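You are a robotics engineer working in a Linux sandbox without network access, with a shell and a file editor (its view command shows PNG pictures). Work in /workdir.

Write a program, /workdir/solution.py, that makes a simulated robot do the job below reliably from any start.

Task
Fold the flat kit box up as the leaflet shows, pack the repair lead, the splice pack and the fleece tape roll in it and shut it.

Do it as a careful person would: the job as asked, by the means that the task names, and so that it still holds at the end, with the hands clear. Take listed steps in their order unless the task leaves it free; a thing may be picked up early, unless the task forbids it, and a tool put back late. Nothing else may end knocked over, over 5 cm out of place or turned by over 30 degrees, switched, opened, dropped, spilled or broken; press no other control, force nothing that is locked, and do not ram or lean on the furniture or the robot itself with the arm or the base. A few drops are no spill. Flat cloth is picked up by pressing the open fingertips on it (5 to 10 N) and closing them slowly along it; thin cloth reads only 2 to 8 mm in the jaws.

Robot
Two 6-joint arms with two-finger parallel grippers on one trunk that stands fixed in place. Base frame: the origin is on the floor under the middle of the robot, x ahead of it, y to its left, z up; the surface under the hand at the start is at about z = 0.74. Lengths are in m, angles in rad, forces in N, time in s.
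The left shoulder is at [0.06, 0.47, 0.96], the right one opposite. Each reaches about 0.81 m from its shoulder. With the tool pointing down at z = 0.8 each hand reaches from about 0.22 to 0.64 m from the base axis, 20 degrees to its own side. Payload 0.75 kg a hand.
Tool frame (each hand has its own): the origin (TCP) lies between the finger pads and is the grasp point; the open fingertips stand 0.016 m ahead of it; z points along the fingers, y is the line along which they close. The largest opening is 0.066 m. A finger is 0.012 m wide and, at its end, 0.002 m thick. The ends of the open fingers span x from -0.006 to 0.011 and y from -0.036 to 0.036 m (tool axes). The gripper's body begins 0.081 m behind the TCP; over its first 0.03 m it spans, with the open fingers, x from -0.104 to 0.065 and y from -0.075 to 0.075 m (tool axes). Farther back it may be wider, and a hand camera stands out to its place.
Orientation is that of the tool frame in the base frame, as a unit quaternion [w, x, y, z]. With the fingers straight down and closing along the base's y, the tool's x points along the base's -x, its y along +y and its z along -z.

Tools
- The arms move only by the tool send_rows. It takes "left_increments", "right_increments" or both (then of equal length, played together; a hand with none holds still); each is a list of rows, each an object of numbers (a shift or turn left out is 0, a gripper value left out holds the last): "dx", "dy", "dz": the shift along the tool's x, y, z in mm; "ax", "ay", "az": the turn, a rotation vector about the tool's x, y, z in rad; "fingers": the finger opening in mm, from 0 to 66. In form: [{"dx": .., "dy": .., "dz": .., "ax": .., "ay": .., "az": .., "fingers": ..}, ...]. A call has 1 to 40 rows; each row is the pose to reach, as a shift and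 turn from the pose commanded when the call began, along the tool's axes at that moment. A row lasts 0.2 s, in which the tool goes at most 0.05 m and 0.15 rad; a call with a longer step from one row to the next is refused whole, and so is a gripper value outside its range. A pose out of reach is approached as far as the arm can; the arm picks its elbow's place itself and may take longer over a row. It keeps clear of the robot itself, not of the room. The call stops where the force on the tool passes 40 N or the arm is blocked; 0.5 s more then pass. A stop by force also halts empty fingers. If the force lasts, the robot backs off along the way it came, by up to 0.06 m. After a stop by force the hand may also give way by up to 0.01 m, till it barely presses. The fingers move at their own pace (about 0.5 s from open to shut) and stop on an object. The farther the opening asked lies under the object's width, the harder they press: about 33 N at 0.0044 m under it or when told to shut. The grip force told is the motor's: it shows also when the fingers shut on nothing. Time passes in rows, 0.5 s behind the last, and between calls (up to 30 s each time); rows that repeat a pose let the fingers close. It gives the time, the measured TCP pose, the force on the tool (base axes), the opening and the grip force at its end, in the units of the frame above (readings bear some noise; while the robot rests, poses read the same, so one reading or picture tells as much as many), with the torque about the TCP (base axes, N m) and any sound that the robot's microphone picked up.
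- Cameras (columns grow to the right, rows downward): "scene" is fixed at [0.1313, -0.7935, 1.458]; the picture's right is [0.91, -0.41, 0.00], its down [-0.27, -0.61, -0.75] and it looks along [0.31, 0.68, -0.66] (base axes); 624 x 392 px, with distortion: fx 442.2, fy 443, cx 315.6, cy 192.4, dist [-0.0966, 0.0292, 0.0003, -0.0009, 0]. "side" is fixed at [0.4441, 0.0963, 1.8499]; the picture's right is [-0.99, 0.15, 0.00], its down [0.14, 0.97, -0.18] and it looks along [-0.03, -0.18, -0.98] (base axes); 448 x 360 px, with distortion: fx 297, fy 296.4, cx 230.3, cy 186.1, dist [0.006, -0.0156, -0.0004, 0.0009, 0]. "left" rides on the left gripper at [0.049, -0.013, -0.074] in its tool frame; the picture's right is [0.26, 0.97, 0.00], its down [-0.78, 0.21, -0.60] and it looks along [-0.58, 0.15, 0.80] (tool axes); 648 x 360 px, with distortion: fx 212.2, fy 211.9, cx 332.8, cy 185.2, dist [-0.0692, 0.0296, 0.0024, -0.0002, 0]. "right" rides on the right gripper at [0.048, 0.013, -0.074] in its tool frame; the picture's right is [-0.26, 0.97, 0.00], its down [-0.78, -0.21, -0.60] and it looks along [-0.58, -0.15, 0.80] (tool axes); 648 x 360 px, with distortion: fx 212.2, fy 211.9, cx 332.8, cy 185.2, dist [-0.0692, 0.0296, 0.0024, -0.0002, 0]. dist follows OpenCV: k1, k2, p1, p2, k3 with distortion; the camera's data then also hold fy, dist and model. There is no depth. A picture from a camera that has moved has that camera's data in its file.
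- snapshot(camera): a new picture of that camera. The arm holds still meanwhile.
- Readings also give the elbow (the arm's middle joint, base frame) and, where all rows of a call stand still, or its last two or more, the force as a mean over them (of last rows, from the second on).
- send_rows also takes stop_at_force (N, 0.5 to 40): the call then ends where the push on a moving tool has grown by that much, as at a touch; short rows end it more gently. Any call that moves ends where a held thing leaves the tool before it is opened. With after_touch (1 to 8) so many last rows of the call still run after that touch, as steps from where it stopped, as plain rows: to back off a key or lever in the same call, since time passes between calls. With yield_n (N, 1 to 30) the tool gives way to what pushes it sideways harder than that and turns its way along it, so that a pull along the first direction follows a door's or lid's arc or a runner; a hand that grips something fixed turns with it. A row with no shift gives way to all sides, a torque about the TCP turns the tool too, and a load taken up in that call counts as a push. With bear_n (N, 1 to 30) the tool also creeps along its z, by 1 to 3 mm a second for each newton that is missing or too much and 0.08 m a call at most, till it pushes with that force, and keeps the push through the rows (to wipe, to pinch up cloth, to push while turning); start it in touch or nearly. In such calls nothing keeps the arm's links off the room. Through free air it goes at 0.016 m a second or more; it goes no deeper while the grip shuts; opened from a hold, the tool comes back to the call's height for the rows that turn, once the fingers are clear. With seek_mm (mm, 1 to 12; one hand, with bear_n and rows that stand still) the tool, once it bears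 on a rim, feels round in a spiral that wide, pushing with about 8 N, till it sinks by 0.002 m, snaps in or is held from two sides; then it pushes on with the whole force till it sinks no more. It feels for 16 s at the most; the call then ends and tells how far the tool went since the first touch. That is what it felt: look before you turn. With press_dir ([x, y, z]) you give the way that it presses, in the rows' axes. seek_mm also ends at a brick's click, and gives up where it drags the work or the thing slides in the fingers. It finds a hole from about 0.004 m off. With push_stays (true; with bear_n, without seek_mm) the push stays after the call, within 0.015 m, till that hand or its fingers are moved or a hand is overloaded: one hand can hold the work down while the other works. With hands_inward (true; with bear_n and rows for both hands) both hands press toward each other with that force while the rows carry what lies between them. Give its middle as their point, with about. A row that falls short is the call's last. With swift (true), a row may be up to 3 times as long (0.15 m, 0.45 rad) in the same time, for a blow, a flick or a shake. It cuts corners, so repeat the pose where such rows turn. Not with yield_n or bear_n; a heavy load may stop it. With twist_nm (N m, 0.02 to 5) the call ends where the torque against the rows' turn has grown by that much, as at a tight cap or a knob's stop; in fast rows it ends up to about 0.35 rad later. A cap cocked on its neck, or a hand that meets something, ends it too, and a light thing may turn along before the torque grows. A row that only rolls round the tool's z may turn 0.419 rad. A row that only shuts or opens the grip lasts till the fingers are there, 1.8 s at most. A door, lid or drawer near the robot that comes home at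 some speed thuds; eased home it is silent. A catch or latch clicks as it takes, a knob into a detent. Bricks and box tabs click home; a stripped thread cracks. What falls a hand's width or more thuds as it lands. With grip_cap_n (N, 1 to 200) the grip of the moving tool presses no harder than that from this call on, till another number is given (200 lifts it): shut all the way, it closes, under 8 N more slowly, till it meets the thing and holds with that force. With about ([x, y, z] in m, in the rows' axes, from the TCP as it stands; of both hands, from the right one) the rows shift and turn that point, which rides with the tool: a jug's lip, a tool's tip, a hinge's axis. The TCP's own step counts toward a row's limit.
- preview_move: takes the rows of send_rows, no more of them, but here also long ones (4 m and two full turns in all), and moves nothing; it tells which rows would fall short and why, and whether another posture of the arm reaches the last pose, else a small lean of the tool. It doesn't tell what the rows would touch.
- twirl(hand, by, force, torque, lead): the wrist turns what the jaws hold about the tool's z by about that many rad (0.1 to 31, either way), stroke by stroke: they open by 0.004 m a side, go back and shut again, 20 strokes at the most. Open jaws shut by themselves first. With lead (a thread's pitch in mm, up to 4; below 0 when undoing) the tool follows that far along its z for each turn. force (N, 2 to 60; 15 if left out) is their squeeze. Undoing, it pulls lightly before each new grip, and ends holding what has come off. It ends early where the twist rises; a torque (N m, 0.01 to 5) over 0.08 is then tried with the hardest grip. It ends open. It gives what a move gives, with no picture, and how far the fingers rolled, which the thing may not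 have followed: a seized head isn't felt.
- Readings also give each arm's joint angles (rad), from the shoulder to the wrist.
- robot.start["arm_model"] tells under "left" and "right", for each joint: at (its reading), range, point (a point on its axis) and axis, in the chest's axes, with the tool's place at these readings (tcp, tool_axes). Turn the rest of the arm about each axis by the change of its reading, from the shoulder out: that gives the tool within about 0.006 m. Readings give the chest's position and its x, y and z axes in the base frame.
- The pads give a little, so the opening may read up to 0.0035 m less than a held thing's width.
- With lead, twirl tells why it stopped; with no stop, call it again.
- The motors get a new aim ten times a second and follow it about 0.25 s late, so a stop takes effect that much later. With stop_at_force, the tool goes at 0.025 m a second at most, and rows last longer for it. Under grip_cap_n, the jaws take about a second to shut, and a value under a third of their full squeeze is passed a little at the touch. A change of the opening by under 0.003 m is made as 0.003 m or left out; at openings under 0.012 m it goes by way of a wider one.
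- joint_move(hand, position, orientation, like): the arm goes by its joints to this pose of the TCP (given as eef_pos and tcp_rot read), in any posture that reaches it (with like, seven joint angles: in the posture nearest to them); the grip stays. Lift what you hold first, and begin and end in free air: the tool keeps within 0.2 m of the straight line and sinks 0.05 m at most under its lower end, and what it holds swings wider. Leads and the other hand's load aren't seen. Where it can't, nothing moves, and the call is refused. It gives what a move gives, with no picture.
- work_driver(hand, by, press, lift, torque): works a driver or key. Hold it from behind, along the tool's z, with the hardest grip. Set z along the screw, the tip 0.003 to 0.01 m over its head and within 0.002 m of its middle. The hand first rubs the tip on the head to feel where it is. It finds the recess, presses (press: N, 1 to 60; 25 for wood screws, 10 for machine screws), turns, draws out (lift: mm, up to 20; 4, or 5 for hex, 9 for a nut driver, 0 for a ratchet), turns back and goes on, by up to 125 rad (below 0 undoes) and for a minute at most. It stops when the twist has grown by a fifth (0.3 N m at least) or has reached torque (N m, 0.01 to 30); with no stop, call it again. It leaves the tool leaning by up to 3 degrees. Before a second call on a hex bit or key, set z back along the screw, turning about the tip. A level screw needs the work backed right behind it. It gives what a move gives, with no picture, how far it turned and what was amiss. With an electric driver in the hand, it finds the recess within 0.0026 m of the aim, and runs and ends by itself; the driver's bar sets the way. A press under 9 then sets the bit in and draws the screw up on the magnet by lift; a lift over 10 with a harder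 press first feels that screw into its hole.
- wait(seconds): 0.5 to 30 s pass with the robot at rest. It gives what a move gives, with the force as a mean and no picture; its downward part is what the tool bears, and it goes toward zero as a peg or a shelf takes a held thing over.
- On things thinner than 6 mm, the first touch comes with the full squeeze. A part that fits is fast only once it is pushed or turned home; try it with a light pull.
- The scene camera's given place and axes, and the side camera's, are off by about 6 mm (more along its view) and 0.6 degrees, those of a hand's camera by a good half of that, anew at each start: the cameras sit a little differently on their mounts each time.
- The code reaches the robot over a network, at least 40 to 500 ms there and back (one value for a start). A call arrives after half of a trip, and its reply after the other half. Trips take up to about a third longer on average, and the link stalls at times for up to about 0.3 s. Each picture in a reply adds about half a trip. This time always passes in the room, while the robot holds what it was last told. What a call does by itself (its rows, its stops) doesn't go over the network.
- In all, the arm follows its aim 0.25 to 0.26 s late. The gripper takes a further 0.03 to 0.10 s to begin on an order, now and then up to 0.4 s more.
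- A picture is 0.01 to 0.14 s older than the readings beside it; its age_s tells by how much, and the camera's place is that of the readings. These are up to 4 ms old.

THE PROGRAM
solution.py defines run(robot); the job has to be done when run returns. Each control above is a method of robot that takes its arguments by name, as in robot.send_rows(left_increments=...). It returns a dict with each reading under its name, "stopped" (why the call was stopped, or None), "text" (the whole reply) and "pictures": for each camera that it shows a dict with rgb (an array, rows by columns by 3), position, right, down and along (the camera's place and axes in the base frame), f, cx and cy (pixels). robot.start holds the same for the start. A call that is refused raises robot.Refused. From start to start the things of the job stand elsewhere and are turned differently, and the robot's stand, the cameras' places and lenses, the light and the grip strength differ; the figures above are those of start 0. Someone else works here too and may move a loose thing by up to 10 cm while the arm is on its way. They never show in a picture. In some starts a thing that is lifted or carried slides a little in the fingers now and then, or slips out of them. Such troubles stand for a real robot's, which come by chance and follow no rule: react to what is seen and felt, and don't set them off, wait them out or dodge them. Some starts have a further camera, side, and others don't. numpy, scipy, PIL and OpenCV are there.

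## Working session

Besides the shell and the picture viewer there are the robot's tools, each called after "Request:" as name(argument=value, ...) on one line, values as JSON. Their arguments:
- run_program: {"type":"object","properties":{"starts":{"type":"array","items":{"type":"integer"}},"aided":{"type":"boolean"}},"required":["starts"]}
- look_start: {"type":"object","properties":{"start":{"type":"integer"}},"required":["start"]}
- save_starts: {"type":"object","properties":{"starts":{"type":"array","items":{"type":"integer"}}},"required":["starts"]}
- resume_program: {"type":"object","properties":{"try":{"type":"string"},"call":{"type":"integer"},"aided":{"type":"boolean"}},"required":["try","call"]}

Start 0 reads:
clock: 0.0
left_eef_pos: [0.3873, 0.1566, 0.9808]
left_tcp_rot: [-0.005, 0.001, 1.0, 0.004]
left_wrist_force: [-0.8, -0.7, 0.6]
left_moment: [-0.02, -0.01, -0.02]
left_grip_width: 0.066
left_grasp_force: 0.0
left_joint angles: [0.763, 0.351, 0.0, 1.358, 0.002, 1.449, 0.761]
left_elbow: [0.175, 0.3602, 1.2208]
right_eef_pos: [0.3239, -0.1427, 1.0412]
right_tcp_rot: [-0.004, -0.001, 1.0, -0.004]
right_wrist_force: [0.5, -0.6, -0.1]
right_moment: [0.02, -0.04, 0.02]
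right_grip_width: 0.066
right_grasp_force: 0.0
right_joint angles: [0.892, 0.216, 0.0, 1.351, 0.002, 1.585, 0.89]
right_elbow: [0.1368, -0.3751, 1.2399]
chest position: [-0.0, -0.0001, 0.9599]
chest axes: [[1.0, 0.0, 0.0], [0.0, 1.0, 0.0], [0.0, 0.0, 1.0]]
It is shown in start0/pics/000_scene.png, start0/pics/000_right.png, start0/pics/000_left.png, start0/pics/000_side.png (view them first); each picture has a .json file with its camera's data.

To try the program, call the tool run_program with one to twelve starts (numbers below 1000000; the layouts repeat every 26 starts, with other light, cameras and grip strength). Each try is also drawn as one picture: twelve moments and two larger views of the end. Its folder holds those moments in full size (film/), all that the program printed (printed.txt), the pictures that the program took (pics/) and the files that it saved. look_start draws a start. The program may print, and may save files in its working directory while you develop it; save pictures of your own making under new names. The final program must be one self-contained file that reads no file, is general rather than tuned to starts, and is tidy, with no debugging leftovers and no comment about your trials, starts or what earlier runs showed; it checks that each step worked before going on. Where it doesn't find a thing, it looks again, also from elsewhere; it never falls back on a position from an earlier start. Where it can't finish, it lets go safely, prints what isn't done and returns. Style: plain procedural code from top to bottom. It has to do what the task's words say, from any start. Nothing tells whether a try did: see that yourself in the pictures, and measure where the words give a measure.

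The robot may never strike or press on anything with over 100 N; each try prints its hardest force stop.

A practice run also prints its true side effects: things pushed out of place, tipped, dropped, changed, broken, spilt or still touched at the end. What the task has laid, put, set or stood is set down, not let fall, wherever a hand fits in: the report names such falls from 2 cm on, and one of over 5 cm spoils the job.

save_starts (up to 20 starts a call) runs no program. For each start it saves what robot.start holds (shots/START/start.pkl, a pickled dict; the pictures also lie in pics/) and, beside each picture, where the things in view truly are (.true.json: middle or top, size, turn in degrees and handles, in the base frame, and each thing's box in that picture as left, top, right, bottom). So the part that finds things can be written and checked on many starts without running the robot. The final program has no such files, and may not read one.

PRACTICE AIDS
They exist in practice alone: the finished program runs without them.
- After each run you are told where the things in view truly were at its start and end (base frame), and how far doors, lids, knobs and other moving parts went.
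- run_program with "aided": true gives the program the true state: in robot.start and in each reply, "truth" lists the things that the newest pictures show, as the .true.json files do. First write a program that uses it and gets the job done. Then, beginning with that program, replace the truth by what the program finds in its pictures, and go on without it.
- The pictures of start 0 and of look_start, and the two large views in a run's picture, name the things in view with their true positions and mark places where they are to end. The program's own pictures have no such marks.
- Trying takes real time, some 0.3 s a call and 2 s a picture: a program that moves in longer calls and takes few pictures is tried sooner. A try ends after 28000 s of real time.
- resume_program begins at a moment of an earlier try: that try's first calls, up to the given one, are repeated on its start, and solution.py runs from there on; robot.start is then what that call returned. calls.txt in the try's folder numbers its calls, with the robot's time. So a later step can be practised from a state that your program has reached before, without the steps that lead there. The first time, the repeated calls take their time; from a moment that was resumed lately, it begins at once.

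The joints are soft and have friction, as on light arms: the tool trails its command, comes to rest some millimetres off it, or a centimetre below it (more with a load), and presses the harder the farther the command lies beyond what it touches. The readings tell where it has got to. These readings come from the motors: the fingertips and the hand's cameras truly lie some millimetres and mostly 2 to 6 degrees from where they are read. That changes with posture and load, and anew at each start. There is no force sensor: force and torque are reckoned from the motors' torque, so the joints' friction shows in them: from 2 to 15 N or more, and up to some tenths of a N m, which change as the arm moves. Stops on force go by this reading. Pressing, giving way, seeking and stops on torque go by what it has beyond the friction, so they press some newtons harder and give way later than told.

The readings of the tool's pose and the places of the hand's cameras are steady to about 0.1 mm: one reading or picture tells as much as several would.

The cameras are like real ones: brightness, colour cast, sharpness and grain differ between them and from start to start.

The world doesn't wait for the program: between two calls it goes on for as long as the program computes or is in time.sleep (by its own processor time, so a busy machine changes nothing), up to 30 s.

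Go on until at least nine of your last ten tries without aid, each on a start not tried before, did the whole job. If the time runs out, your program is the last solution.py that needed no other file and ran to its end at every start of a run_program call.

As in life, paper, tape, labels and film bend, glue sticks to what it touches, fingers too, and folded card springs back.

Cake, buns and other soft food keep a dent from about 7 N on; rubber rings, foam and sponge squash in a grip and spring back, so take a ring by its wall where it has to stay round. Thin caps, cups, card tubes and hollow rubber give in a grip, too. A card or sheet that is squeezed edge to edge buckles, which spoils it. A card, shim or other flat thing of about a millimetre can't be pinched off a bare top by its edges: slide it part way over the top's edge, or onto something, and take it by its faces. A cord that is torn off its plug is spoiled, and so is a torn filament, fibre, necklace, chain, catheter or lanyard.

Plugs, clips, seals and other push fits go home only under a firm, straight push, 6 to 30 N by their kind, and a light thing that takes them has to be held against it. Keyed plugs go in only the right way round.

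```bash
cd /workdir; ls -laR . | head -50; cat start0/pics/*.json; nproc; free -g; python3 -c "import cv2, scipy, numpy; print(cv2.__version__, scipy.__version__, numpy.__version__)"; pip list 2>/dev/null
```

```text
.:
total 16
drwxr-xr-x  4 agent agent 4096 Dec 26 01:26 .
drwxr-xr-x 22 root  root  4096 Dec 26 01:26 ..
drwxr-xr-x  2 agent agent 4096 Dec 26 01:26 pics
drwxr-xr-x  3 agent agent 4096 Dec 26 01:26 start0

./pics:
total 8
drwxr-xr-x 2 agent agent 4096 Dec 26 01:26 .
drwxr-xr-x 4 agent agent 4096 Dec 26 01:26 ..

./start0:
total 12
drwxr-xr-x 3 agent agent 4096 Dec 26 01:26 .
drwxr-xr-x 4 agent agent 4096 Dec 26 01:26 ..
drwxr-xr-x 2 agent agent 4096 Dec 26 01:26 pics

./start0/pics:
total 1304
drwxr-xr-x 2 agent agent   4096 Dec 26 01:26 .
drwxr-xr-x 3 agent agent   4096 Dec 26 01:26 ..
-rw-r--r-- 1 agent agent    277 Jan  1  1970 000_left.json
-rw-r--r-- 1 agent agent 369410 Jan  1  1970 000_left.png
-rw-r--r-- 1 agent agent    280 Jan  1  1970 000_right.json
-rw-r--r-- 1 agent agent 312539 Jan  1  1970 000_right.png
-rw-r--r-- 1 agent agent    277 Jan  1  1970 000_scene.json
-rw-r--r-- 1 agent agent 374233 Jan  1  1970 000_scene.png
-rw-r--r-- 1 agent agent    275 Jan  1  1970 000_side.json
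-rw-r--r-- 1 agent agent 245187 Jan  1  1970 000_side.png
{"position": [0.3393, 0.1436, 1.0545], "right": [-0.2536, 0.9673, 0.0112], "down": [0.7832, 0.1985, 0.5892], "along": [0.5677, 0.1583, -0.8079], "f": 212.2, "cx": 332.8, "cy": 185.2, "fy": 211.9, "dist": [-0.0692, 0.0296, 0.0024, -0.0002, 0], "model": "radial", "age_s": 0.086}{"position": [0.2768, -0.1287, 1.1165], "right": [0.2547, 0.9669, -0.0101], "down": [0.7814, -0.1997, 0.5913], "along": [0.5697, -0.1586, -0.8064], "f": 212.2, "cx": 332.8, "cy": 185.2, "fy": 211.9, "dist": [-0.0692, 0.0296, 0.0024, -0.0002, 0], "model": "radial", "age_s": 0.099}{"position": [0.1313, -0.7935, 1.458], "right": [0.9125, -0.4091, 0.0], "down": [-0.2714, -0.6054, -0.7482], "along": [0.3061, 0.6827, -0.6635], "f": 442.2, "cx": 315.6, "cy": 192.4, "fy": 443.0, "dist": [-0.0966, 0.0292, 0.0003, -0.0009, 0], "model": "radial", "age_s": 0.098}{"position": [0.4441, 0.0963, 1.8499], "right": [-0.9892, 0.1464, 0.0], "down": [0.1441, 0.9735, -0.1777], "along": [-0.026, -0.1758, -0.9841], "f": 297.0, "cx": 230.3, "cy": 186.1, "fy": 296.4, "dist": [0.006, -0.0156, -0.0004, 0.0009, 0], "model": "radial", "age_s": 0.103}2
               total        used        free      shared  buff/cache   available
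Mem:               3           0           3           0           0           3
Swap:              0           0           0
4.12.0 1.16.1 2.3.5
```

View /workdir/start0/pics/000_scene.png

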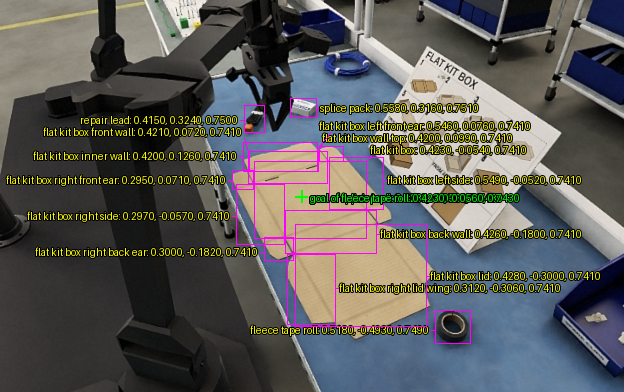

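View /workdir/start0/pics/000_right.png

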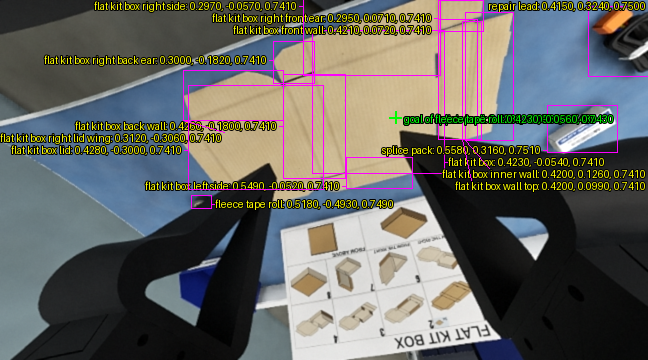

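View /workdir/start0/pics/000_left.png

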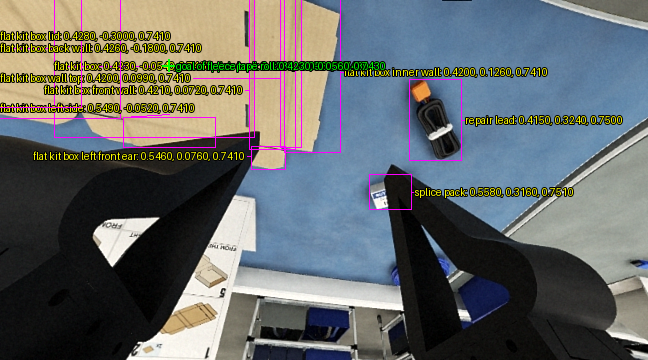

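View /workdir/start0/pics/000_side.png

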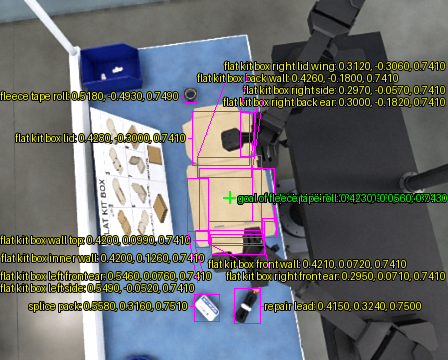

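Request:
save_starts(starts=[0,1,2,3,4,5,6,7,8,9,10,11,12])

```text
shots/0: start.pkl, pics/000_scene.true.json, pics/000_right.true.json, pics/000_left.true.json, pics/000_side.true.json
shots/1: start.pkl, pics/000_scene.true.json, pics/000_right.true.json, pics/000_left.true.json, pics/000_side.true.json
shots/2: start.pkl, pics/000_scene.true.json, pics/000_right.true.json, pics/000_left.true.json, pics/000_side.true.json
shots/3: start.pkl, pics/000_scene.true.json, pics/000_right.true.json, pics/000_left.true.json, pics/000_side.true.json
shots/4: start.pkl, pics/000_scene.true.json, pics/000_right.true.json, pics/000_left.true.json, pics/000_side.true.json
shots/5: start.pkl, pics/000_scene.true.json, pics/000_right.true.json, pics/000_left.true.json, pics/000_side.true.json
shots/6: start.pkl, pics/000_scene.true.json, pics/000_right.true.json, pics/000_left.true.json, pics/000_side.true.json
shots/7: start.pkl, pics/000_scene.true.json, pics/000_right.true.json, pics/000_left.true.json, pics/000_side.true.json
shots/8: start.pkl, pics/000_scene.true.json, pics/000_right.true.json, pics/000_left.true.json, pics/000_side.true.json
shots/9: start.pkl, pics/000_scene.true.json, pics/000_right.true.json, pics/000_left.true.json, pics/000_side.true.json
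shots/10: start.pkl, pics/000_scene.true.json, pics/000_right.true.json, pics/000_left.true.json, pics/000_side.true.json
shots/11: start.pkl, pics/000_scene.true.json, pics/000_right.true.json, pics/000_left.true.json, pics/000_side.true.json
shots/12: start.pkl, pics/000_scene.true.json, pics/000_right.true.json, pics/000_left.true.json, pics/000_side.true.json
```

Request:
save_starts(starts=[13,14,15,16,17,18,19,20,21,22,23,24,25])

```text
shots/13: start.pkl, pics/000_scene.true.json, pics/000_right.true.json, pics/000_left.true.json, pics/000_side.true.json
shots/14: start.pkl, pics/000_scene.true.json, pics/000_right.true.json, pics/000_left.true.json, pics/000_side.true.json
shots/15: start.pkl, pics/000_scene.true.json, pics/000_right.true.json, pics/000_left.true.json, pics/000_side.true.json
shots/16: start.pkl, pics/000_scene.true.json, pics/000_right.true.json, pics/000_left.true.json, pics/000_side.true.json
shots/17: start.pkl, pics/000_scene.true.json, pics/000_right.true.json, pics/000_left.true.json, pics/000_side.true.json
shots/18: start.pkl, pics/000_scene.true.json, pics/000_right.true.json, pics/000_left.true.json, pics/000_side.true.json
shots/19: start.pkl, pics/000_scene.true.json, pics/000_right.true.json, pics/000_left.true.json, pics/000_side.true.json
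shots/20: start.pkl, pics/000_scene.true.json, pics/000_right.true.json, pics/000_left.true.json, pics/000_side.true.json
shots/21: start.pkl, pics/000_scene.true.json, pics/000_right.true.json, pics/000_left.true.json, pics/000_side.true.json
shots/22: start.pkl, pics/000_scene.true.json, pics/000_right.true.json, pics/000_left.true.json, pics/000_side.true.json
shots/23: start.pkl, pics/000_scene.true.json, pics/000_right.true.json, pics/000_left.true.json, pics/000_side.true.json
shots/24: start.pkl, pics/000_scene.true.json, pics/000_right.true.json, pics/000_left.true.json, pics/000_side.true.json
shots/25: start.pkl, pics/000_scene.true.json, pics/000_right.true.json, pics/000_left.true.json, pics/000_side.true.json
```

```bash
cd /workdir; ls -R shots/0 shots/20; cat shots/0/pics/000_scene.true.json; python3 -c "
import pickle
d=pickle.load(open('shots/0/start.pkl','rb'))
for k,v in d.items():
    if k=='pictures':
        for c,p in v.items(): print(c,{a:(b if a!='rgb' else b.shape) for a,b in p.items()})
    else: print(k,v)
"
```

```text
shots/0:
pics
start.pkl

shots/0/pics:
000_left.json
000_left.png
000_left.true.json
000_right.json
000_right.png
000_right.true.json
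000_scene.json
000_scene.png
000_scene.true.json
000_side.json
000_side.png
000_side.true.json

shots/20:
pics
start.pkl

shots/20/pics:
000_left.json
000_left.png
000_left.true.json
000_right.json
000_right.png
000_right.true.json
000_scene.json
000_scene.png
000_scene.true.json
000_side.json
000_side.png
000_side.true.json
{"time_s": 0.0, "things": [{"name": "flat kit box", "centre": [0.423, -0.054, 0.741], "size": [0.203, 0.203, 0.003], "yaw": -179.0, "tilt": 0, "foot_top_z": [0.74, 0.743], "box": [254, 161, 366, 238]}, {"name": "repair lead", "centre": [0.415, 0.324, 0.75], "size": [0.142, 0.038, 0.02], "yaw": -129.0, "tilt": 0, "foot_top_z": [0.74, 0.76], "box": [244, 105, 264, 132]}, {"name": "flat kit box inside", "top": [0.423, -0.056, 0.743], "size": [0.176, 0.166], "yaw": -179.0}, {"name": "splice pack", "centre": [0.558, 0.316, 0.751], "size": [0.08, 0.046, 0.022], "yaw": 127.0, "tilt": 0, "foot_top_z": [0.74, 0.762], "box": [290, 98, 316, 117]}, {"name": "fleece tape roll", "centre": [0.518, -0.493, 0.749], "size": [0.055, 0.055, 0.019], "yaw": 78.0, "tilt": 0, "foot_top_z": [0.74, 0.759], "box": [435, 310, 470, 343]}, {"name": "flat kit box inner wall", "centre": [0.42, 0.126, 0.741], "handles": [[0.419, 0.142, 0.741]], "moves": "turns", "axis": [1.0, 0.02, 0.0], "pivot": [0.42, 0.102, 0.741], "now": 0.0, "shut_open": [90.0, 0.0], "box": [243, 142, 317, 171]}, {"name": "flat kit box wall top", "centre": [0.42, 0.099, 0.741], "moves": "turns", "axis": [1.0, 0.02, 0.0], "pivot": [0.42, 0.095, 0.741], "now": -0.0, "shut_open": [90.0, 0.0], "box": [249, 151, 318, 171]}, {"name": "flat kit box front wall", "centre": [0.421, 0.072, 0.741], "moves": "turns", "axis": [1.0, 0.02, 0.0], "pivot": [0.421, 0.047, 0.741], "now": -0.0, "shut_open": [90.0, 0.0], "box": [248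, 151, 327, 183]}, {"name": "flat kit box right front ear", "centre": [0.295, 0.071, 0.741], "handles": [[0.299, 0.094, 0.741]], "moves": "turns", "axis": [1.0, 0.02, 0.0], "pivot": [0.295, 0.042, 0.741], "now": -0.0, "shut_open": [90.0, 0.0], "box": [232, 170, 253, 189]}, {"name": "flat kit box left front ear", "centre": [0.546, 0.076, 0.741], "handles": [[0.536, 0.098, 0.741]], "moves": "turns", "axis": [1.0, 0.02, 0.0], "pivot": [0.547, 0.046, 0.741], "now": -0.0, "shut_open": [90.0, 0.0], "box": [319, 146, 343, 161]}, {"name": "flat kit box right back ear", "centre": [0.3, -0.182, 0.741], "handles": [[0.305, -0.202, 0.741]], "moves": "turns", "axis": [-1.0, -0.02, 0.0], "pivot": [0.299, -0.155, 0.741], "now": 0.0, "shut_open": [90.0, 0.0], "box": [264, 237, 293, 260]}, {"name": "flat kit box right side", "centre": [0.297, -0.057, 0.741], "moves": "turns", "axis": [-0.02, 1.0, 0.0], "pivot": [0.322, -0.056, 0.741], "now": 0.0, "shut_open": [90.0, 0.0], "box": [236, 184, 284, 244]}, {"name": "flat kit box back wall", "centre": [0.426, -0.18, 0.741], "moves": "turns", "axis": [-1.0, -0.02, 0.0], "pivot": [0.425, -0.156, 0.741], "now": -0.0, "shut_open": [90.0, 0.0], "box": [285, 210, 376, 253]}, {"name": "flat kit box right lid wing", "centre": [0.312, -0.306, 0.741], "handles": [[0.299, -0.317, 0.741]], "moves": "turns", "axis": [-0.02, 1.0, 0.0], "pivot": [0.331, -0.302, 0.741], "now": 0.0, "shut_open": [90.0, 0.0], "box": [287, 254, 335, 324]}, {"name": "flat kit box left side", "centre": [0.549, -0.052, 0.741], "moves": "turns", "axis": [0.02, -1.0, 0.0], "pivot": [0.525, -0.052, 0.741], "now": 0.0, "shut_open": [90.0, 0.0], "box": [329, 157, 383, 209]}, {"name": "flat kit box lid", "centre": [0.428, -0.3, 0.741], "moves": "turns", "axis": [-1.0, -0.02, 0.0], "pivot":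 [0.426, -0.204, 0.741], "now": 0.0, "shut_open": [90.0, 0.0], "box": [295, 224, 426, 326]}]}stopped None
text clock: 0.0
left_eef_pos: [0.3873, 0.1566, 0.9808]
left_tcp_rot: [-0.005, 0.001, 1.0, 0.004]
left_wrist_force: [-0.8, -0.7, 0.6]
left_moment: [-0.02, -0.01, -0.02]
left_grip_width: 0.066
left_grasp_force: 0.0
left_joint angles: [0.763, 0.351, 0.0, 1.358, 0.002, 1.449, 0.761]
left_elbow: [0.175, 0.3602, 1.2208]
right_eef_pos: [0.3239, -0.1427, 1.0412]
right_tcp_rot: [-0.004, -0.001, 1.0, -0.004]
right_wrist_force: [0.5, -0.6, -0.1]
right_moment: [0.02, -0.04, 0.02]
right_grip_width: 0.066
right_grasp_force: 0.0
right_joint angles: [0.892, 0.216, 0.0, 1.351, 0.002, 1.585, 0.89]
right_elbow: [0.1368, -0.3751, 1.2399]
chest position: [-0.0, -0.0001, 0.9599]
chest axes: [[1.0, 0.0, 0.0], [0.0, 1.0, 0.0], [0.0, 0.0, 1.0]]
clock 0.0
left_eef_pos [0.3873, 0.1566, 0.9808]
left_tcp_rot [-0.005, 0.001, 1.0, 0.004]
left_wrist_force [-0.8, -0.7, 0.6]
left_moment [-0.02, -0.01, -0.02]
left_grip_width 0.066
left_grasp_force 0.0
left_joint angles [0.763, 0.351, 0.0, 1.358, 0.002, 1.449, 0.761]
left_elbow [0.175, 0.3602, 1.2208]
right_eef_pos [0.3239, -0.1427, 1.0412]
right_tcp_rot [-0.004, -0.001, 1.0, -0.004]
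right_wrist_force [0.5, -0.6, -0.1]
right_moment [0.02, -0.04, 0.02]
right_grip_width 0.066
right_grasp_force 0.0
right_joint angles [0.892, 0.216, 0.0, 1.351, 0.002, 1.585, 0.89]
right_elbow [0.1368, -0.3751, 1.2399]
chest position [-0.0, -0.0001, 0.9599]
chest axes [[1.0, 0.0, 0.0], [0.0, 1.0, 0.0], [0.0, 0.0, 1.0]]
scene {'position': array([ 0.1313, -0.7935,  1.458 ]), 'right': array([ 0.9125, -0.4091,  0.    ]), 'down': array([-0.2714, -0.6054, -0.7482]), 'along': array([ 0.3061,  0.6827, -0.6635]), 'f': 442.2, 'cx': 315.6, 'cy': 192.4, 'fy': 443.0, 'dist': array([-0.0966,  0.0292,  0.0003, -0.0009,  0.    ]), 'model': 'radial', 'age_s': 0.098, 'rgb': (392, 624, 3)}
right {'position': array([ 0.2768, -0.1287,  1.1165]), 'right': array([ 0.2547,  0.9669, -0.0101]), 'down': array([ 0.7814, -0.1997,  0.5913]), 'along': array([ 0.5697, -0.1586, -0.8064]), 'f': 212.2, 'cx': 332.8, 'cy': 185.2, 'fy': 211.9, 'dist': array([-0.0692,  0.0296,  0.0024, -0.0002,  0.    ]), 'model': 'radial', 'age_s': 0.099, 'rgb': (360, 648, 3)}
left {'position': array([0.3393, 0.1436, 1.0545]), 'right': array([-0.2536,  0.9673,  0.0112]), 'down': array([0.7832, 0.1985, 0.5892]), 'along': array([ 0.5677,  0.1583, -0.8079]), 'f': 212.2, 'cx': 332.8, 'cy': 185.2, 'fy': 211.9, 'dist': array([-0.0692,  0.0296,  0.0024, -0.0002,  0.    ]), 'model': 'radial', 'age_s': 0.086, 'rgb': (360, 648, 3)}
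side {'position': array([0.4441, 0.0963, 1.8499]), 'right': array([-0.9892,  0.1464,  0.    ]), 'down': array([ 0.1441,  0.9735, -0.1777]), 'along': array([-0.026 , -0.1758, -0.9841]), 'f': 297.0, 'cx': 230.3, 'cy': 186.1, 'fy': 296.4, 'dist': array([ 0.006 , -0.0156, -0.0004,  0.0009,  0.    ]), 'model': 'radial', 'age_s': 0.103, 'rgb': (360, 448, 3)}
arm_model {'left': {'at': [0.76323, 0.35029, 0.0, 1.35699, 0.00157, 1.4481, 0.76061], 'range': [[-3.05433, 3.05433], [-1.81514, 1.22173], [0.0, 0.0], [0.03491, 3.10669], [-3.05433, 3.05433], [-1.8326, 2.19911], [-3.05433, 3.05433]], 'point': [[0.06, 0.47, -0.048], [0.06, 0.47, 0.0], [0.06, 0.47, 0.0], [0.1748, 0.3602, 0.2613], [0.318, 0.2232, 0.2341], [0.3896, 0.1547, 0.2205], [0.3884, 0.1556, 0.1157]], 'axis': [[0.0, 0.0, -1.0], [0.6913, 0.7226, 0.0], [0.0, 0.0, 0.0], [0.6913, 0.7226, 0.0], [-0.7158, 0.6849, 0.1362], [0.6911, 0.7227, -0.0016], [0.0111, -0.0085, 0.9999]], 'slides': [False, False, False, False, False, False, False], 'tcp': [0.3874, 0.1564, 0.0208], 'tool_axes': [[-0.9999, 0.0016, 0.0103], [0.0017, 1.0, 0.0084], [-0.0103, 0.0085, -0.9999]]}, 'right': {'at': [0.89151, 0.21677, 0.0, 1.35141, 0.00105, 1.58528, 0.88942], 'range': [[-3.05433, 3.05433], [-1.81514, 1.22173], [0.0, 0.0], [0.03491, 3.10669], [-3.05433, 3.05433], [-1.8326, 2.19911], [-3.05433, 3.05433]], 'point': [[0.06, -0.47, -0.048], [0.06, -0.47, 0.0], [0.06, -0.47, 0.0], [0.1371, -0.3745, 0.2802], [0.2627, -0.2189, 0.2807], [0.3255, -0.1411, 0.2809], [0.3247, -0.142, 0.1762]], 'axis': [[0.0, 0.0, 1.0], [-0.7781, 0.6282, 0.0], [0.0, 0.0, 0.0], [-0.7781, 0.6282, 0.0], [0.6282, 0.7781, 0.0026], [-0.7781, 0.6282, 0.001], [-0.0083, -0.0086, -0.9999]], 'slides': [False, False, False, False, False, False, False], 'tcp': [0.3239, -0.1428, 0.0812], 'tool_axes':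 [[-1.0, -0.0014, 0.0075], [-0.0015, 1.0, -0.0086], [-0.0075, -0.0086, -0.9999]]}}
```

```bash
cd /workdir; mkdir -p v; python3 -c "
import cv2, numpy as np, pickle
for cam in ['scene','side']:
  ims=[]
  for s in range(26):
    d=pickle.load(open(f'shots/{s}/start.pkl','rb'))
    if cam in d['pictures']:
        im=d['pictures'][cam]['rgb'][:,:,::-1].copy()
        if cam=='scene': print(s, im.shape, list(d['pictures']), d['pictures'][cam]['position'], d['pictures'][cam]['f'], d['left_eef_pos'], d['right_eef_pos'])
        im=cv2.resize(im,(480,320)); cv2.putText(im,str(s),(5,25),0,0.9,(0,0,255),2); ims.append(im)
  while len(ims)%16: ims.append(np.zeros_like(ims[0]))
  for k in range(len(ims)//16):
    cv2.imwrite(f'v/{cam}{k}.jpg',np.vstack([np.hstack(ims[k*16+4*i:k*16+4*i+4]) for i in range(4)]))
im=cv2.imread('shots/0/pics/000_scene.png'); cv2.imwrite('v/a.png',cv2.resize(im,None,fx=2.5,fy=2.5,interpolation=cv2.INTER_CUBIC))
im=cv2.imread('shots/0/pics/000_right.png'); cv2.imwrite('v/b.png',cv2.resize(im[::-1,::-1],None,fx=2.5,fy=2.5,interpolation=cv2.INTER_CUBIC))
"
python3 -c "
import json
for s in range(26):
    T={}
    for c in ['scene','side','left','right']:
        try:
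            for t in json.load(open(f'/workdir/shots/{s}/pics/000_{c}.true.json'))['things']: T[t['name']]=t
        except Exception as e: pass
    print(s,[(n[:6],T[n]['centre'],T[n]['size'],T[n]['yaw']) for n in ['flat kit box','repair lead','splice pack','fleece tape roll'] if n in T], len(T))
"
```

```text
0 (392, 624, 3) ['scene', 'right', 'left', 'side'] [ 0.1313 -0.7935  1.458 ] 442.2 [0.3873, 0.1566, 0.9808] [0.3239, -0.1427, 1.0412]
1 (392, 624, 3) ['scene', 'right', 'left', 'side'] [0.153  0.9907 1.6206] 486.2 [0.3686, 0.1981, 1.0194] [0.3429, -0.0856, 0.9674]
2 (392, 624, 3) ['scene', 'right', 'left', 'side'] [ 0.1575 -0.7183  1.4536] 424.7 [0.3677, 0.2008, 1.0458] [0.3453, -0.0764, 0.9684]
3 (392, 624, 3) ['scene', 'right', 'left', 'side'] [ 0.3917 -0.701   1.4398] 397.6 [0.3332, 0.3091, 0.9977] [0.3521, -0.0371, 1.0121]
4 (392, 624, 3) ['scene', 'right', 'left', 'side'] [-0.0376  0.7716  1.906 ] 475.1 [0.4013, 0.3551, 1.0256] [0.3473, -0.0661, 0.9784]
5 (392, 624, 3) ['scene', 'right', 'left', 'side'] [ 0.0973 -0.776   1.3781] 385.9 [0.3741, 0.2517, 1.0094] [0.2788, -0.0799, 1.042]
6 (392, 624, 3) ['scene', 'right', 'left', 'side'] [-0.1798  0.5707  1.9489] 486.2 [0.4317, 0.2703, 0.9881] [0.3813, -0.1714, 0.9779]
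7 (392, 624, 3) ['scene', 'right', 'left', 'side'] [ 0.3526 -0.7059  1.4987] 358.5 [0.4221, 0.3035, 1.0048] [0.2855, -0.0508, 1.0282]
8 (392, 624, 3) ['scene', 'right', 'left', 'side'] [-0.5446  0.8035  2.1265] 486.2 [0.3542, 0.2231, 1.0182] [0.3314, -0.1245, 0.9944]
9 (392, 624, 3) ['scene', 'right', 'left', 'side'] [-0.0474  1.2152  2.0983] 486.2 [0.4196, 0.3499, 0.976] [0.3508, -0.0464, 0.9933]
10 (392, 624, 3) ['scene', 'right', 'left', 'side'] [0.8249 0.479  1.7073] 358.2 [0.3541, 0.2225, 1.0327] [0.3299, -0.1284, 1.0457]
11 (392, 624, 3) ['scene', 'right', 'left', 'side'] [ 0.1168 -0.5268  1.5659] 430.6 [0.3597, 0.294, 1.0212] [0.2899, -0.0127, 1.0449]
12 (392, 624, 3) ['scene', 'right', 'left', 'side'] [ 0.1968 -0.7386  1.4665] 353.5 [0.4318, 0.3642, 1.0515] [0.2892, -0.0033, 0.9918]
13 (392, 624, 3) ['scene', 'right', 'left', 'side'] [ 0.375  -0.8679  1.5006] 346.0 [0.271, 0.1052, 1.0639] [0.3266, -0.1366, 1.0214]
14 (392, 624, 3) ['scene', 'right', 'left', 'side'] [0.0378 1.1046 2.1299] 486.2 [0.3314, 0.1255, 1.0338] [0.3421, -0.0913, 1.0186]
15 (392, 624, 3) ['scene', 'right', 'left', 'side'] [-0.1794 -0.9524  1.6238] 486.2 [0.3526, 0.2786, 0.9853] [0.2845, -0.0548, 0.9453]
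16 (392, 624, 3) ['scene', 'right', 'left', 'side'] [-0.016  -0.6337  1.9532] 486.2 [0.3304, 0.3913, 1.011] [0.2894, 0.0008, 0.9444]
17 (392, 624, 3) ['scene', 'right', 'left', 'side'] [ 0.2878 -0.626   1.5493] 370.4 [0.3835, 0.3547, 1.0501] [0.2896, -0.0211, 1.0703]
18 (392, 624, 3) ['scene', 'right', 'left', 'side'] [-0.2375 -1.2913  1.9224] 486.2 [0.4133, 0.2665, 1.0428] [0.3412, -0.0925, 0.9896]
19 (392, 624, 3) ['scene', 'right', 'left', 'side'] [0.0455 0.7332 1.3502] 486.2 [0.3551, 0.2214, 1.0524] [0.2876, -0.0397, 1.0713]
20 (392, 624, 3) ['scene', 'right', 'left', 'side'] [0.0885 0.7897 1.5035] 411.7 [0.3346, 0.2517, 1.0715] [0.4006, -0.1202, 0.9672]
21 (392, 624, 3) ['scene', 'right', 'left', 'side'] [0.8921 0.5456 1.6439] 437.6 [0.4309, 0.4061, 1.0102] [0.2896, -0.0125, 1.0145]
22 (392, 624, 3) ['scene', 'right', 'left', 'side'] [0.9308 0.1379 1.6983] 409.3 [0.4019, 0.2721, 1.0137] [0.3398, -0.0993, 1.026]
23 (392, 624, 3) ['scene', 'right', 'left', 'side'] [0.8675 0.6479 1.5766] 456.0 [0.4011, 0.4198, 1.0261] [0.2889, -0.0041, 0.9443]
24 (392, 624, 3) ['scene', 'right', 'left', 'side'] [-0.1856 -0.93    1.5439] 486.2 [0.4281, 0.3924, 0.9883] [0.351, -0.0466, 1.0213]
25 (392, 624, 3) ['scene', 'right', 'left', 'side'] [0.0815 0.8424 1.3485] 415.0 [0.2989, 0.3361, 1.0366] [0.2887, -0.0085, 0.9445]
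0 [('flat k', [0.423, -0.054, 0.741], [0.203, 0.203, 0.003], -179.0), ('repair', [0.415, 0.324, 0.75], [0.142, 0.038, 0.02], -129.0), ('splice', [0.558, 0.316, 0.751], [0.08, 0.046, 0.022], 127.0), ('fleece', [0.518, -0.493, 0.749], [0.055, 0.055, 0.019], 78.0)] 16
1 [('flat k', [0.447, 0.064, 0.741], [0.203, 0.203, 0.003], 170.0), ('repair', [0.434, 0.308, 0.75], [0.142, 0.038, 0.02], -168.0), ('splice', [0.662, 0.283, 0.751], [0.08, 0.046, 0.022], -5.0), ('fleece', [0.374, -0.411, 0.749], [0.055, 0.055, 0.019], -35.0)] 16
2 [('flat k', [0.433, 0.074, 0.741], [0.203, 0.203, 0.003], 149.0), ('repair', [0.427, 0.407, 0.75], [0.142, 0.038, 0.02], -69.0), ('splice', [0.662, 0.346, 0.751], [0.08, 0.046, 0.022], 88.0), ('fleece', [0.498, -0.409, 0.749], [0.055, 0.055, 0.019], -33.0)] 16
3 [('flat k', [0.447, 0.177, 0.741], [0.203, 0.203, 0.003], 166.0), ('repair', [0.337, 0.4, 0.75], [0.142, 0.038, 0.02], 61.0), ('splice', [0.569, 0.456, 0.751], [0.08, 0.046, 0.022], 167.0), ('fleece', [0.436, -0.308, 0.749], [0.055, 0.055, 0.019], 92.0)] 16
4 [('flat k', [0.429, 0.088, 0.741], [0.203, 0.203, 0.003], 178.0), ('repair', [0.377, 0.385, 0.75], [0.142, 0.038, 0.02], 107.0), ('splice', [0.652, 0.447, 0.751], [0.08, 0.046, 0.022], -143.0), ('fleece', [0.464, -0.412, 0.749], [0.055, 0.055, 0.019], -22.0)] 16
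5 [('flat k', [0.379, 0.047, 0.741], [0.203, 0.203, 0.003], -177.0), ('repair', [0.352, 0.39, 0.75], [0.142, 0.038, 0.02], 31.0), ('splice', [0.516, 0.372, 0.751], [0.08, 0.046, 0.022], 28.0), ('fleece', [0.38, -0.417, 0.749], [0.055, 0.055, 0.019], 105.0)] 16
6 [('flat k', [0.422, -0.007, 0.741], [0.203, 0.203, 0.003], 178.0), ('repair', [0.487, 0.392, 0.75], [0.142, 0.038, 0.02], -32.0), ('splice', [0.55, 0.283, 0.751], [0.08, 0.046, 0.022], 5.0), ('fleece', [0.373, -0.49, 0.749], [0.055, 0.055, 0.019], -101.0)] 16
7 [('flat k', [0.461, 0.111, 0.741], [0.203, 0.203, 0.003], -171.0), ('repair', [0.391, 0.46, 0.75], [0.142, 0.038, 0.02], 71.0), ('splice', [0.501, 0.474, 0.751], [0.08, 0.046, 0.022], 141.0), ('fleece', [0.514, -0.356, 0.749], [0.055, 0.055, 0.019], 143.0)] 16
8 [('flat k', [0.457, -0.111, 0.741], [0.203, 0.203, 0.003], 36.0), ('repair', [0.344, 0.404, 0.75], [0.142, 0.038, 0.02], 124.0), ('splice', [0.474, 0.462, 0.751], [0.08, 0.046, 0.022], -110.0), ('fleece', [0.457, -0.417, 0.749], [0.055, 0.055, 0.019], 39.0)] 16
9 [('flat k', [0.404, 0.144, 0.741], [0.203, 0.203, 0.003], -176.0), ('repair', [0.404, 0.47, 0.75], [0.142, 0.038, 0.02], 87.0), ('splice', [0.727, 0.32, 0.751], [0.08, 0.046, 0.022], -109.0), ('fleece', [0.558, -0.323, 0.749], [0.055, 0.055, 0.019], -8.0)] 16
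10 [('flat k', [0.495, -0.048, 0.741], [0.203, 0.203, 0.003], 5.0), ('repair', [0.441, 0.443, 0.75], [0.142, 0.038, 0.02], -164.0), ('splice', [0.644, 0.406, 0.751], [0.08, 0.046, 0.022], 166.0), ('fleece', [0.535, -0.428, 0.749], [0.055, 0.055, 0.019], -154.0)] 16
11 [('flat k', [0.445, 0.111, 0.741], [0.203, 0.203, 0.003], 161.0), ('repair', [0.361, 0.432, 0.75], [0.142, 0.038, 0.02], -170.0), ('splice', [0.651, 0.46, 0.751], [0.08, 0.046, 0.022], 76.0), ('fleece', [0.471, -0.293, 0.749], [0.055, 0.055, 0.019], 35.0)] 16
12 [('flat k', [0.403, 0.143, 0.741], [0.203, 0.203, 0.003], 159.0), ('repair', [0.589, 0.449, 0.75], [0.142, 0.038, 0.02], 13.0), ('splice', [0.329, 0.453, 0.751], [0.08, 0.046, 0.022], 126.0), ('fleece', [0.473, -0.42, 0.749], [0.055, 0.055, 0.019], 28.0)] 16
13 [('flat k', [0.489, 0.014, 0.741], [0.203, 0.203, 0.003], 175.0), ('repair', [0.644, 0.325, 0.75], [0.142, 0.038, 0.02], -1.0), ('splice', [0.448, 0.341, 0.751], [0.08, 0.046, 0.022], 167.0), ('fleece', [0.561, -0.529, 0.749], [0.055, 0.055, 0.019], -141.0)] 16
14 [('flat k', [0.488, 0.023, 0.741], [0.203, 0.203, 0.003], 166.0), ('repair', [0.338, 0.304, 0.75], [0.142, 0.038, 0.02], 79.0), ('splice', [0.618, 0.282, 0.751], [0.08, 0.046, 0.022], -45.0), ('fleece', [0.571, -0.482, 0.749], [0.055, 0.055, 0.019], 54.0)] 16
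15 [('flat k', [0.471, 0.046, 0.741], [0.203, 0.203, 0.003], -178.0), ('repair', [0.36, 0.432, 0.75], [0.142, 0.038, 0.02], -108.0), ('splice', [0.634, 0.454, 0.751], [0.08, 0.046, 0.022], 158.0), ('fleece', [0.329, -0.409, 0.749], [0.055, 0.055, 0.019], -38.0)] 16
16 [('flat k', [0.412, 0.199, 0.741], [0.203, 0.203, 0.003], 169.0), ('repair', [0.4, 0.54, 0.75], [0.142, 0.038, 0.02], 107.0), ('splice', [0.598, 0.429, 0.751], [0.08, 0.046, 0.022], -45.0), ('fleece', [0.446, -0.381, 0.749], [0.055, 0.055, 0.019], 82.0)] 16
17 [('flat k', [0.504, 0.216, 0.741], [0.203, 0.203, 0.003], 174.0), ('repair', [0.731, 0.407, 0.75], [0.142, 0.038, 0.02], -68.0), ('splice', [0.61, 0.496, 0.751], [0.08, 0.046, 0.022], 124.0), ('fleece', [0.628, -0.367, 0.749], [0.055, 0.055, 0.019], -52.0)] 16
18 [('flat k', [0.461, 0.086, 0.741], [0.203, 0.203, 0.003], 154.0), ('repair', [0.386, 0.356, 0.75], [0.142, 0.038, 0.02], -122.0), ('splice', [0.614, 0.34, 0.751], [0.08, 0.046, 0.022], -151.0), ('fleece', [0.453, -0.506, 0.749], [0.055, 0.055, 0.019], 57.0)] 16
19 [('flat k', [0.415, 0.074, 0.741], [0.203, 0.203, 0.003], 149.0), ('repair', [0.46, 0.403, 0.75], [0.142, 0.038, 0.02], 179.0), ('splice', [0.579, 0.333, 0.751], [0.08, 0.046, 0.022], -19.0), ('fleece', [0.375, -0.357, 0.749], [0.055, 0.055, 0.019], -12.0)] 16
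20 [('flat k', [0.457, -0.03, 0.741], [0.203, 0.203, 0.003], 15.0), ('repair', [0.386, 0.474, 0.75], [0.142, 0.038, 0.02], 90.0), ('splice', [0.588, 0.538, 0.751], [0.08, 0.046, 0.022], 83.0), ('fleece', [0.549, -0.311, 0.749], [0.055, 0.055, 0.019], 19.0)] 16
21 [('flat k', [0.445, 0.118, 0.741], [0.203, 0.203, 0.003], 176.0), ('repair', [0.413, 0.462, 0.75], [0.142, 0.038, 0.02], 59.0), ('splice', [0.585, 0.389, 0.751], [0.08, 0.046, 0.022], 142.0), ('fleece', [0.688, -0.223, 0.749], [0.055, 0.055, 0.019], -24.0)] 16
22 [('flat k', [0.431, 0.03, 0.741], [0.203, 0.203, 0.003], -169.0), ('repair', [0.462, 0.407, 0.75], [0.142, 0.038, 0.02], -80.0), ('splice', [0.329, 0.299, 0.751], [0.08, 0.046, 0.022], 135.0), ('fleece', [0.341, -0.488, 0.749], [0.055, 0.055, 0.019], -92.0)] 16
23 [('flat k', [0.362, 0.101, 0.741], [0.203, 0.203, 0.003], 165.0), ('repair', [0.249, 0.46, 0.75], [0.142, 0.038, 0.02], -85.0), ('splice', [0.478, 0.419, 0.751], [0.08, 0.046, 0.022], -88.0), ('fleece', [0.629, -0.327, 0.749], [0.055, 0.055, 0.019], -174.0)] 16
24 [('flat k', [0.432, 0.109, 0.741], [0.203, 0.203, 0.003], 180.0), ('repair', [0.423, 0.432, 0.75], [0.142, 0.038, 0.02], 95.0), ('splice', [0.274, 0.353, 0.751], [0.08, 0.046, 0.022], 102.0), ('fleece', [0.488, -0.409, 0.749], [0.055, 0.055, 0.019], 3.0)] 16
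25 [('flat k', [0.432, 0.194, 0.741], [0.203, 0.203, 0.003], 160.0), ('repair', [0.559, 0.466, 0.75], [0.142, 0.038, 0.02], 134.0), ('splice', [0.351, 0.483, 0.751], [0.08, 0.046, 0.022], 76.0), ('fleece', [0.512, -0.281, 0.749], [0.055, 0.055, 0.019], -92.0)] 16
```

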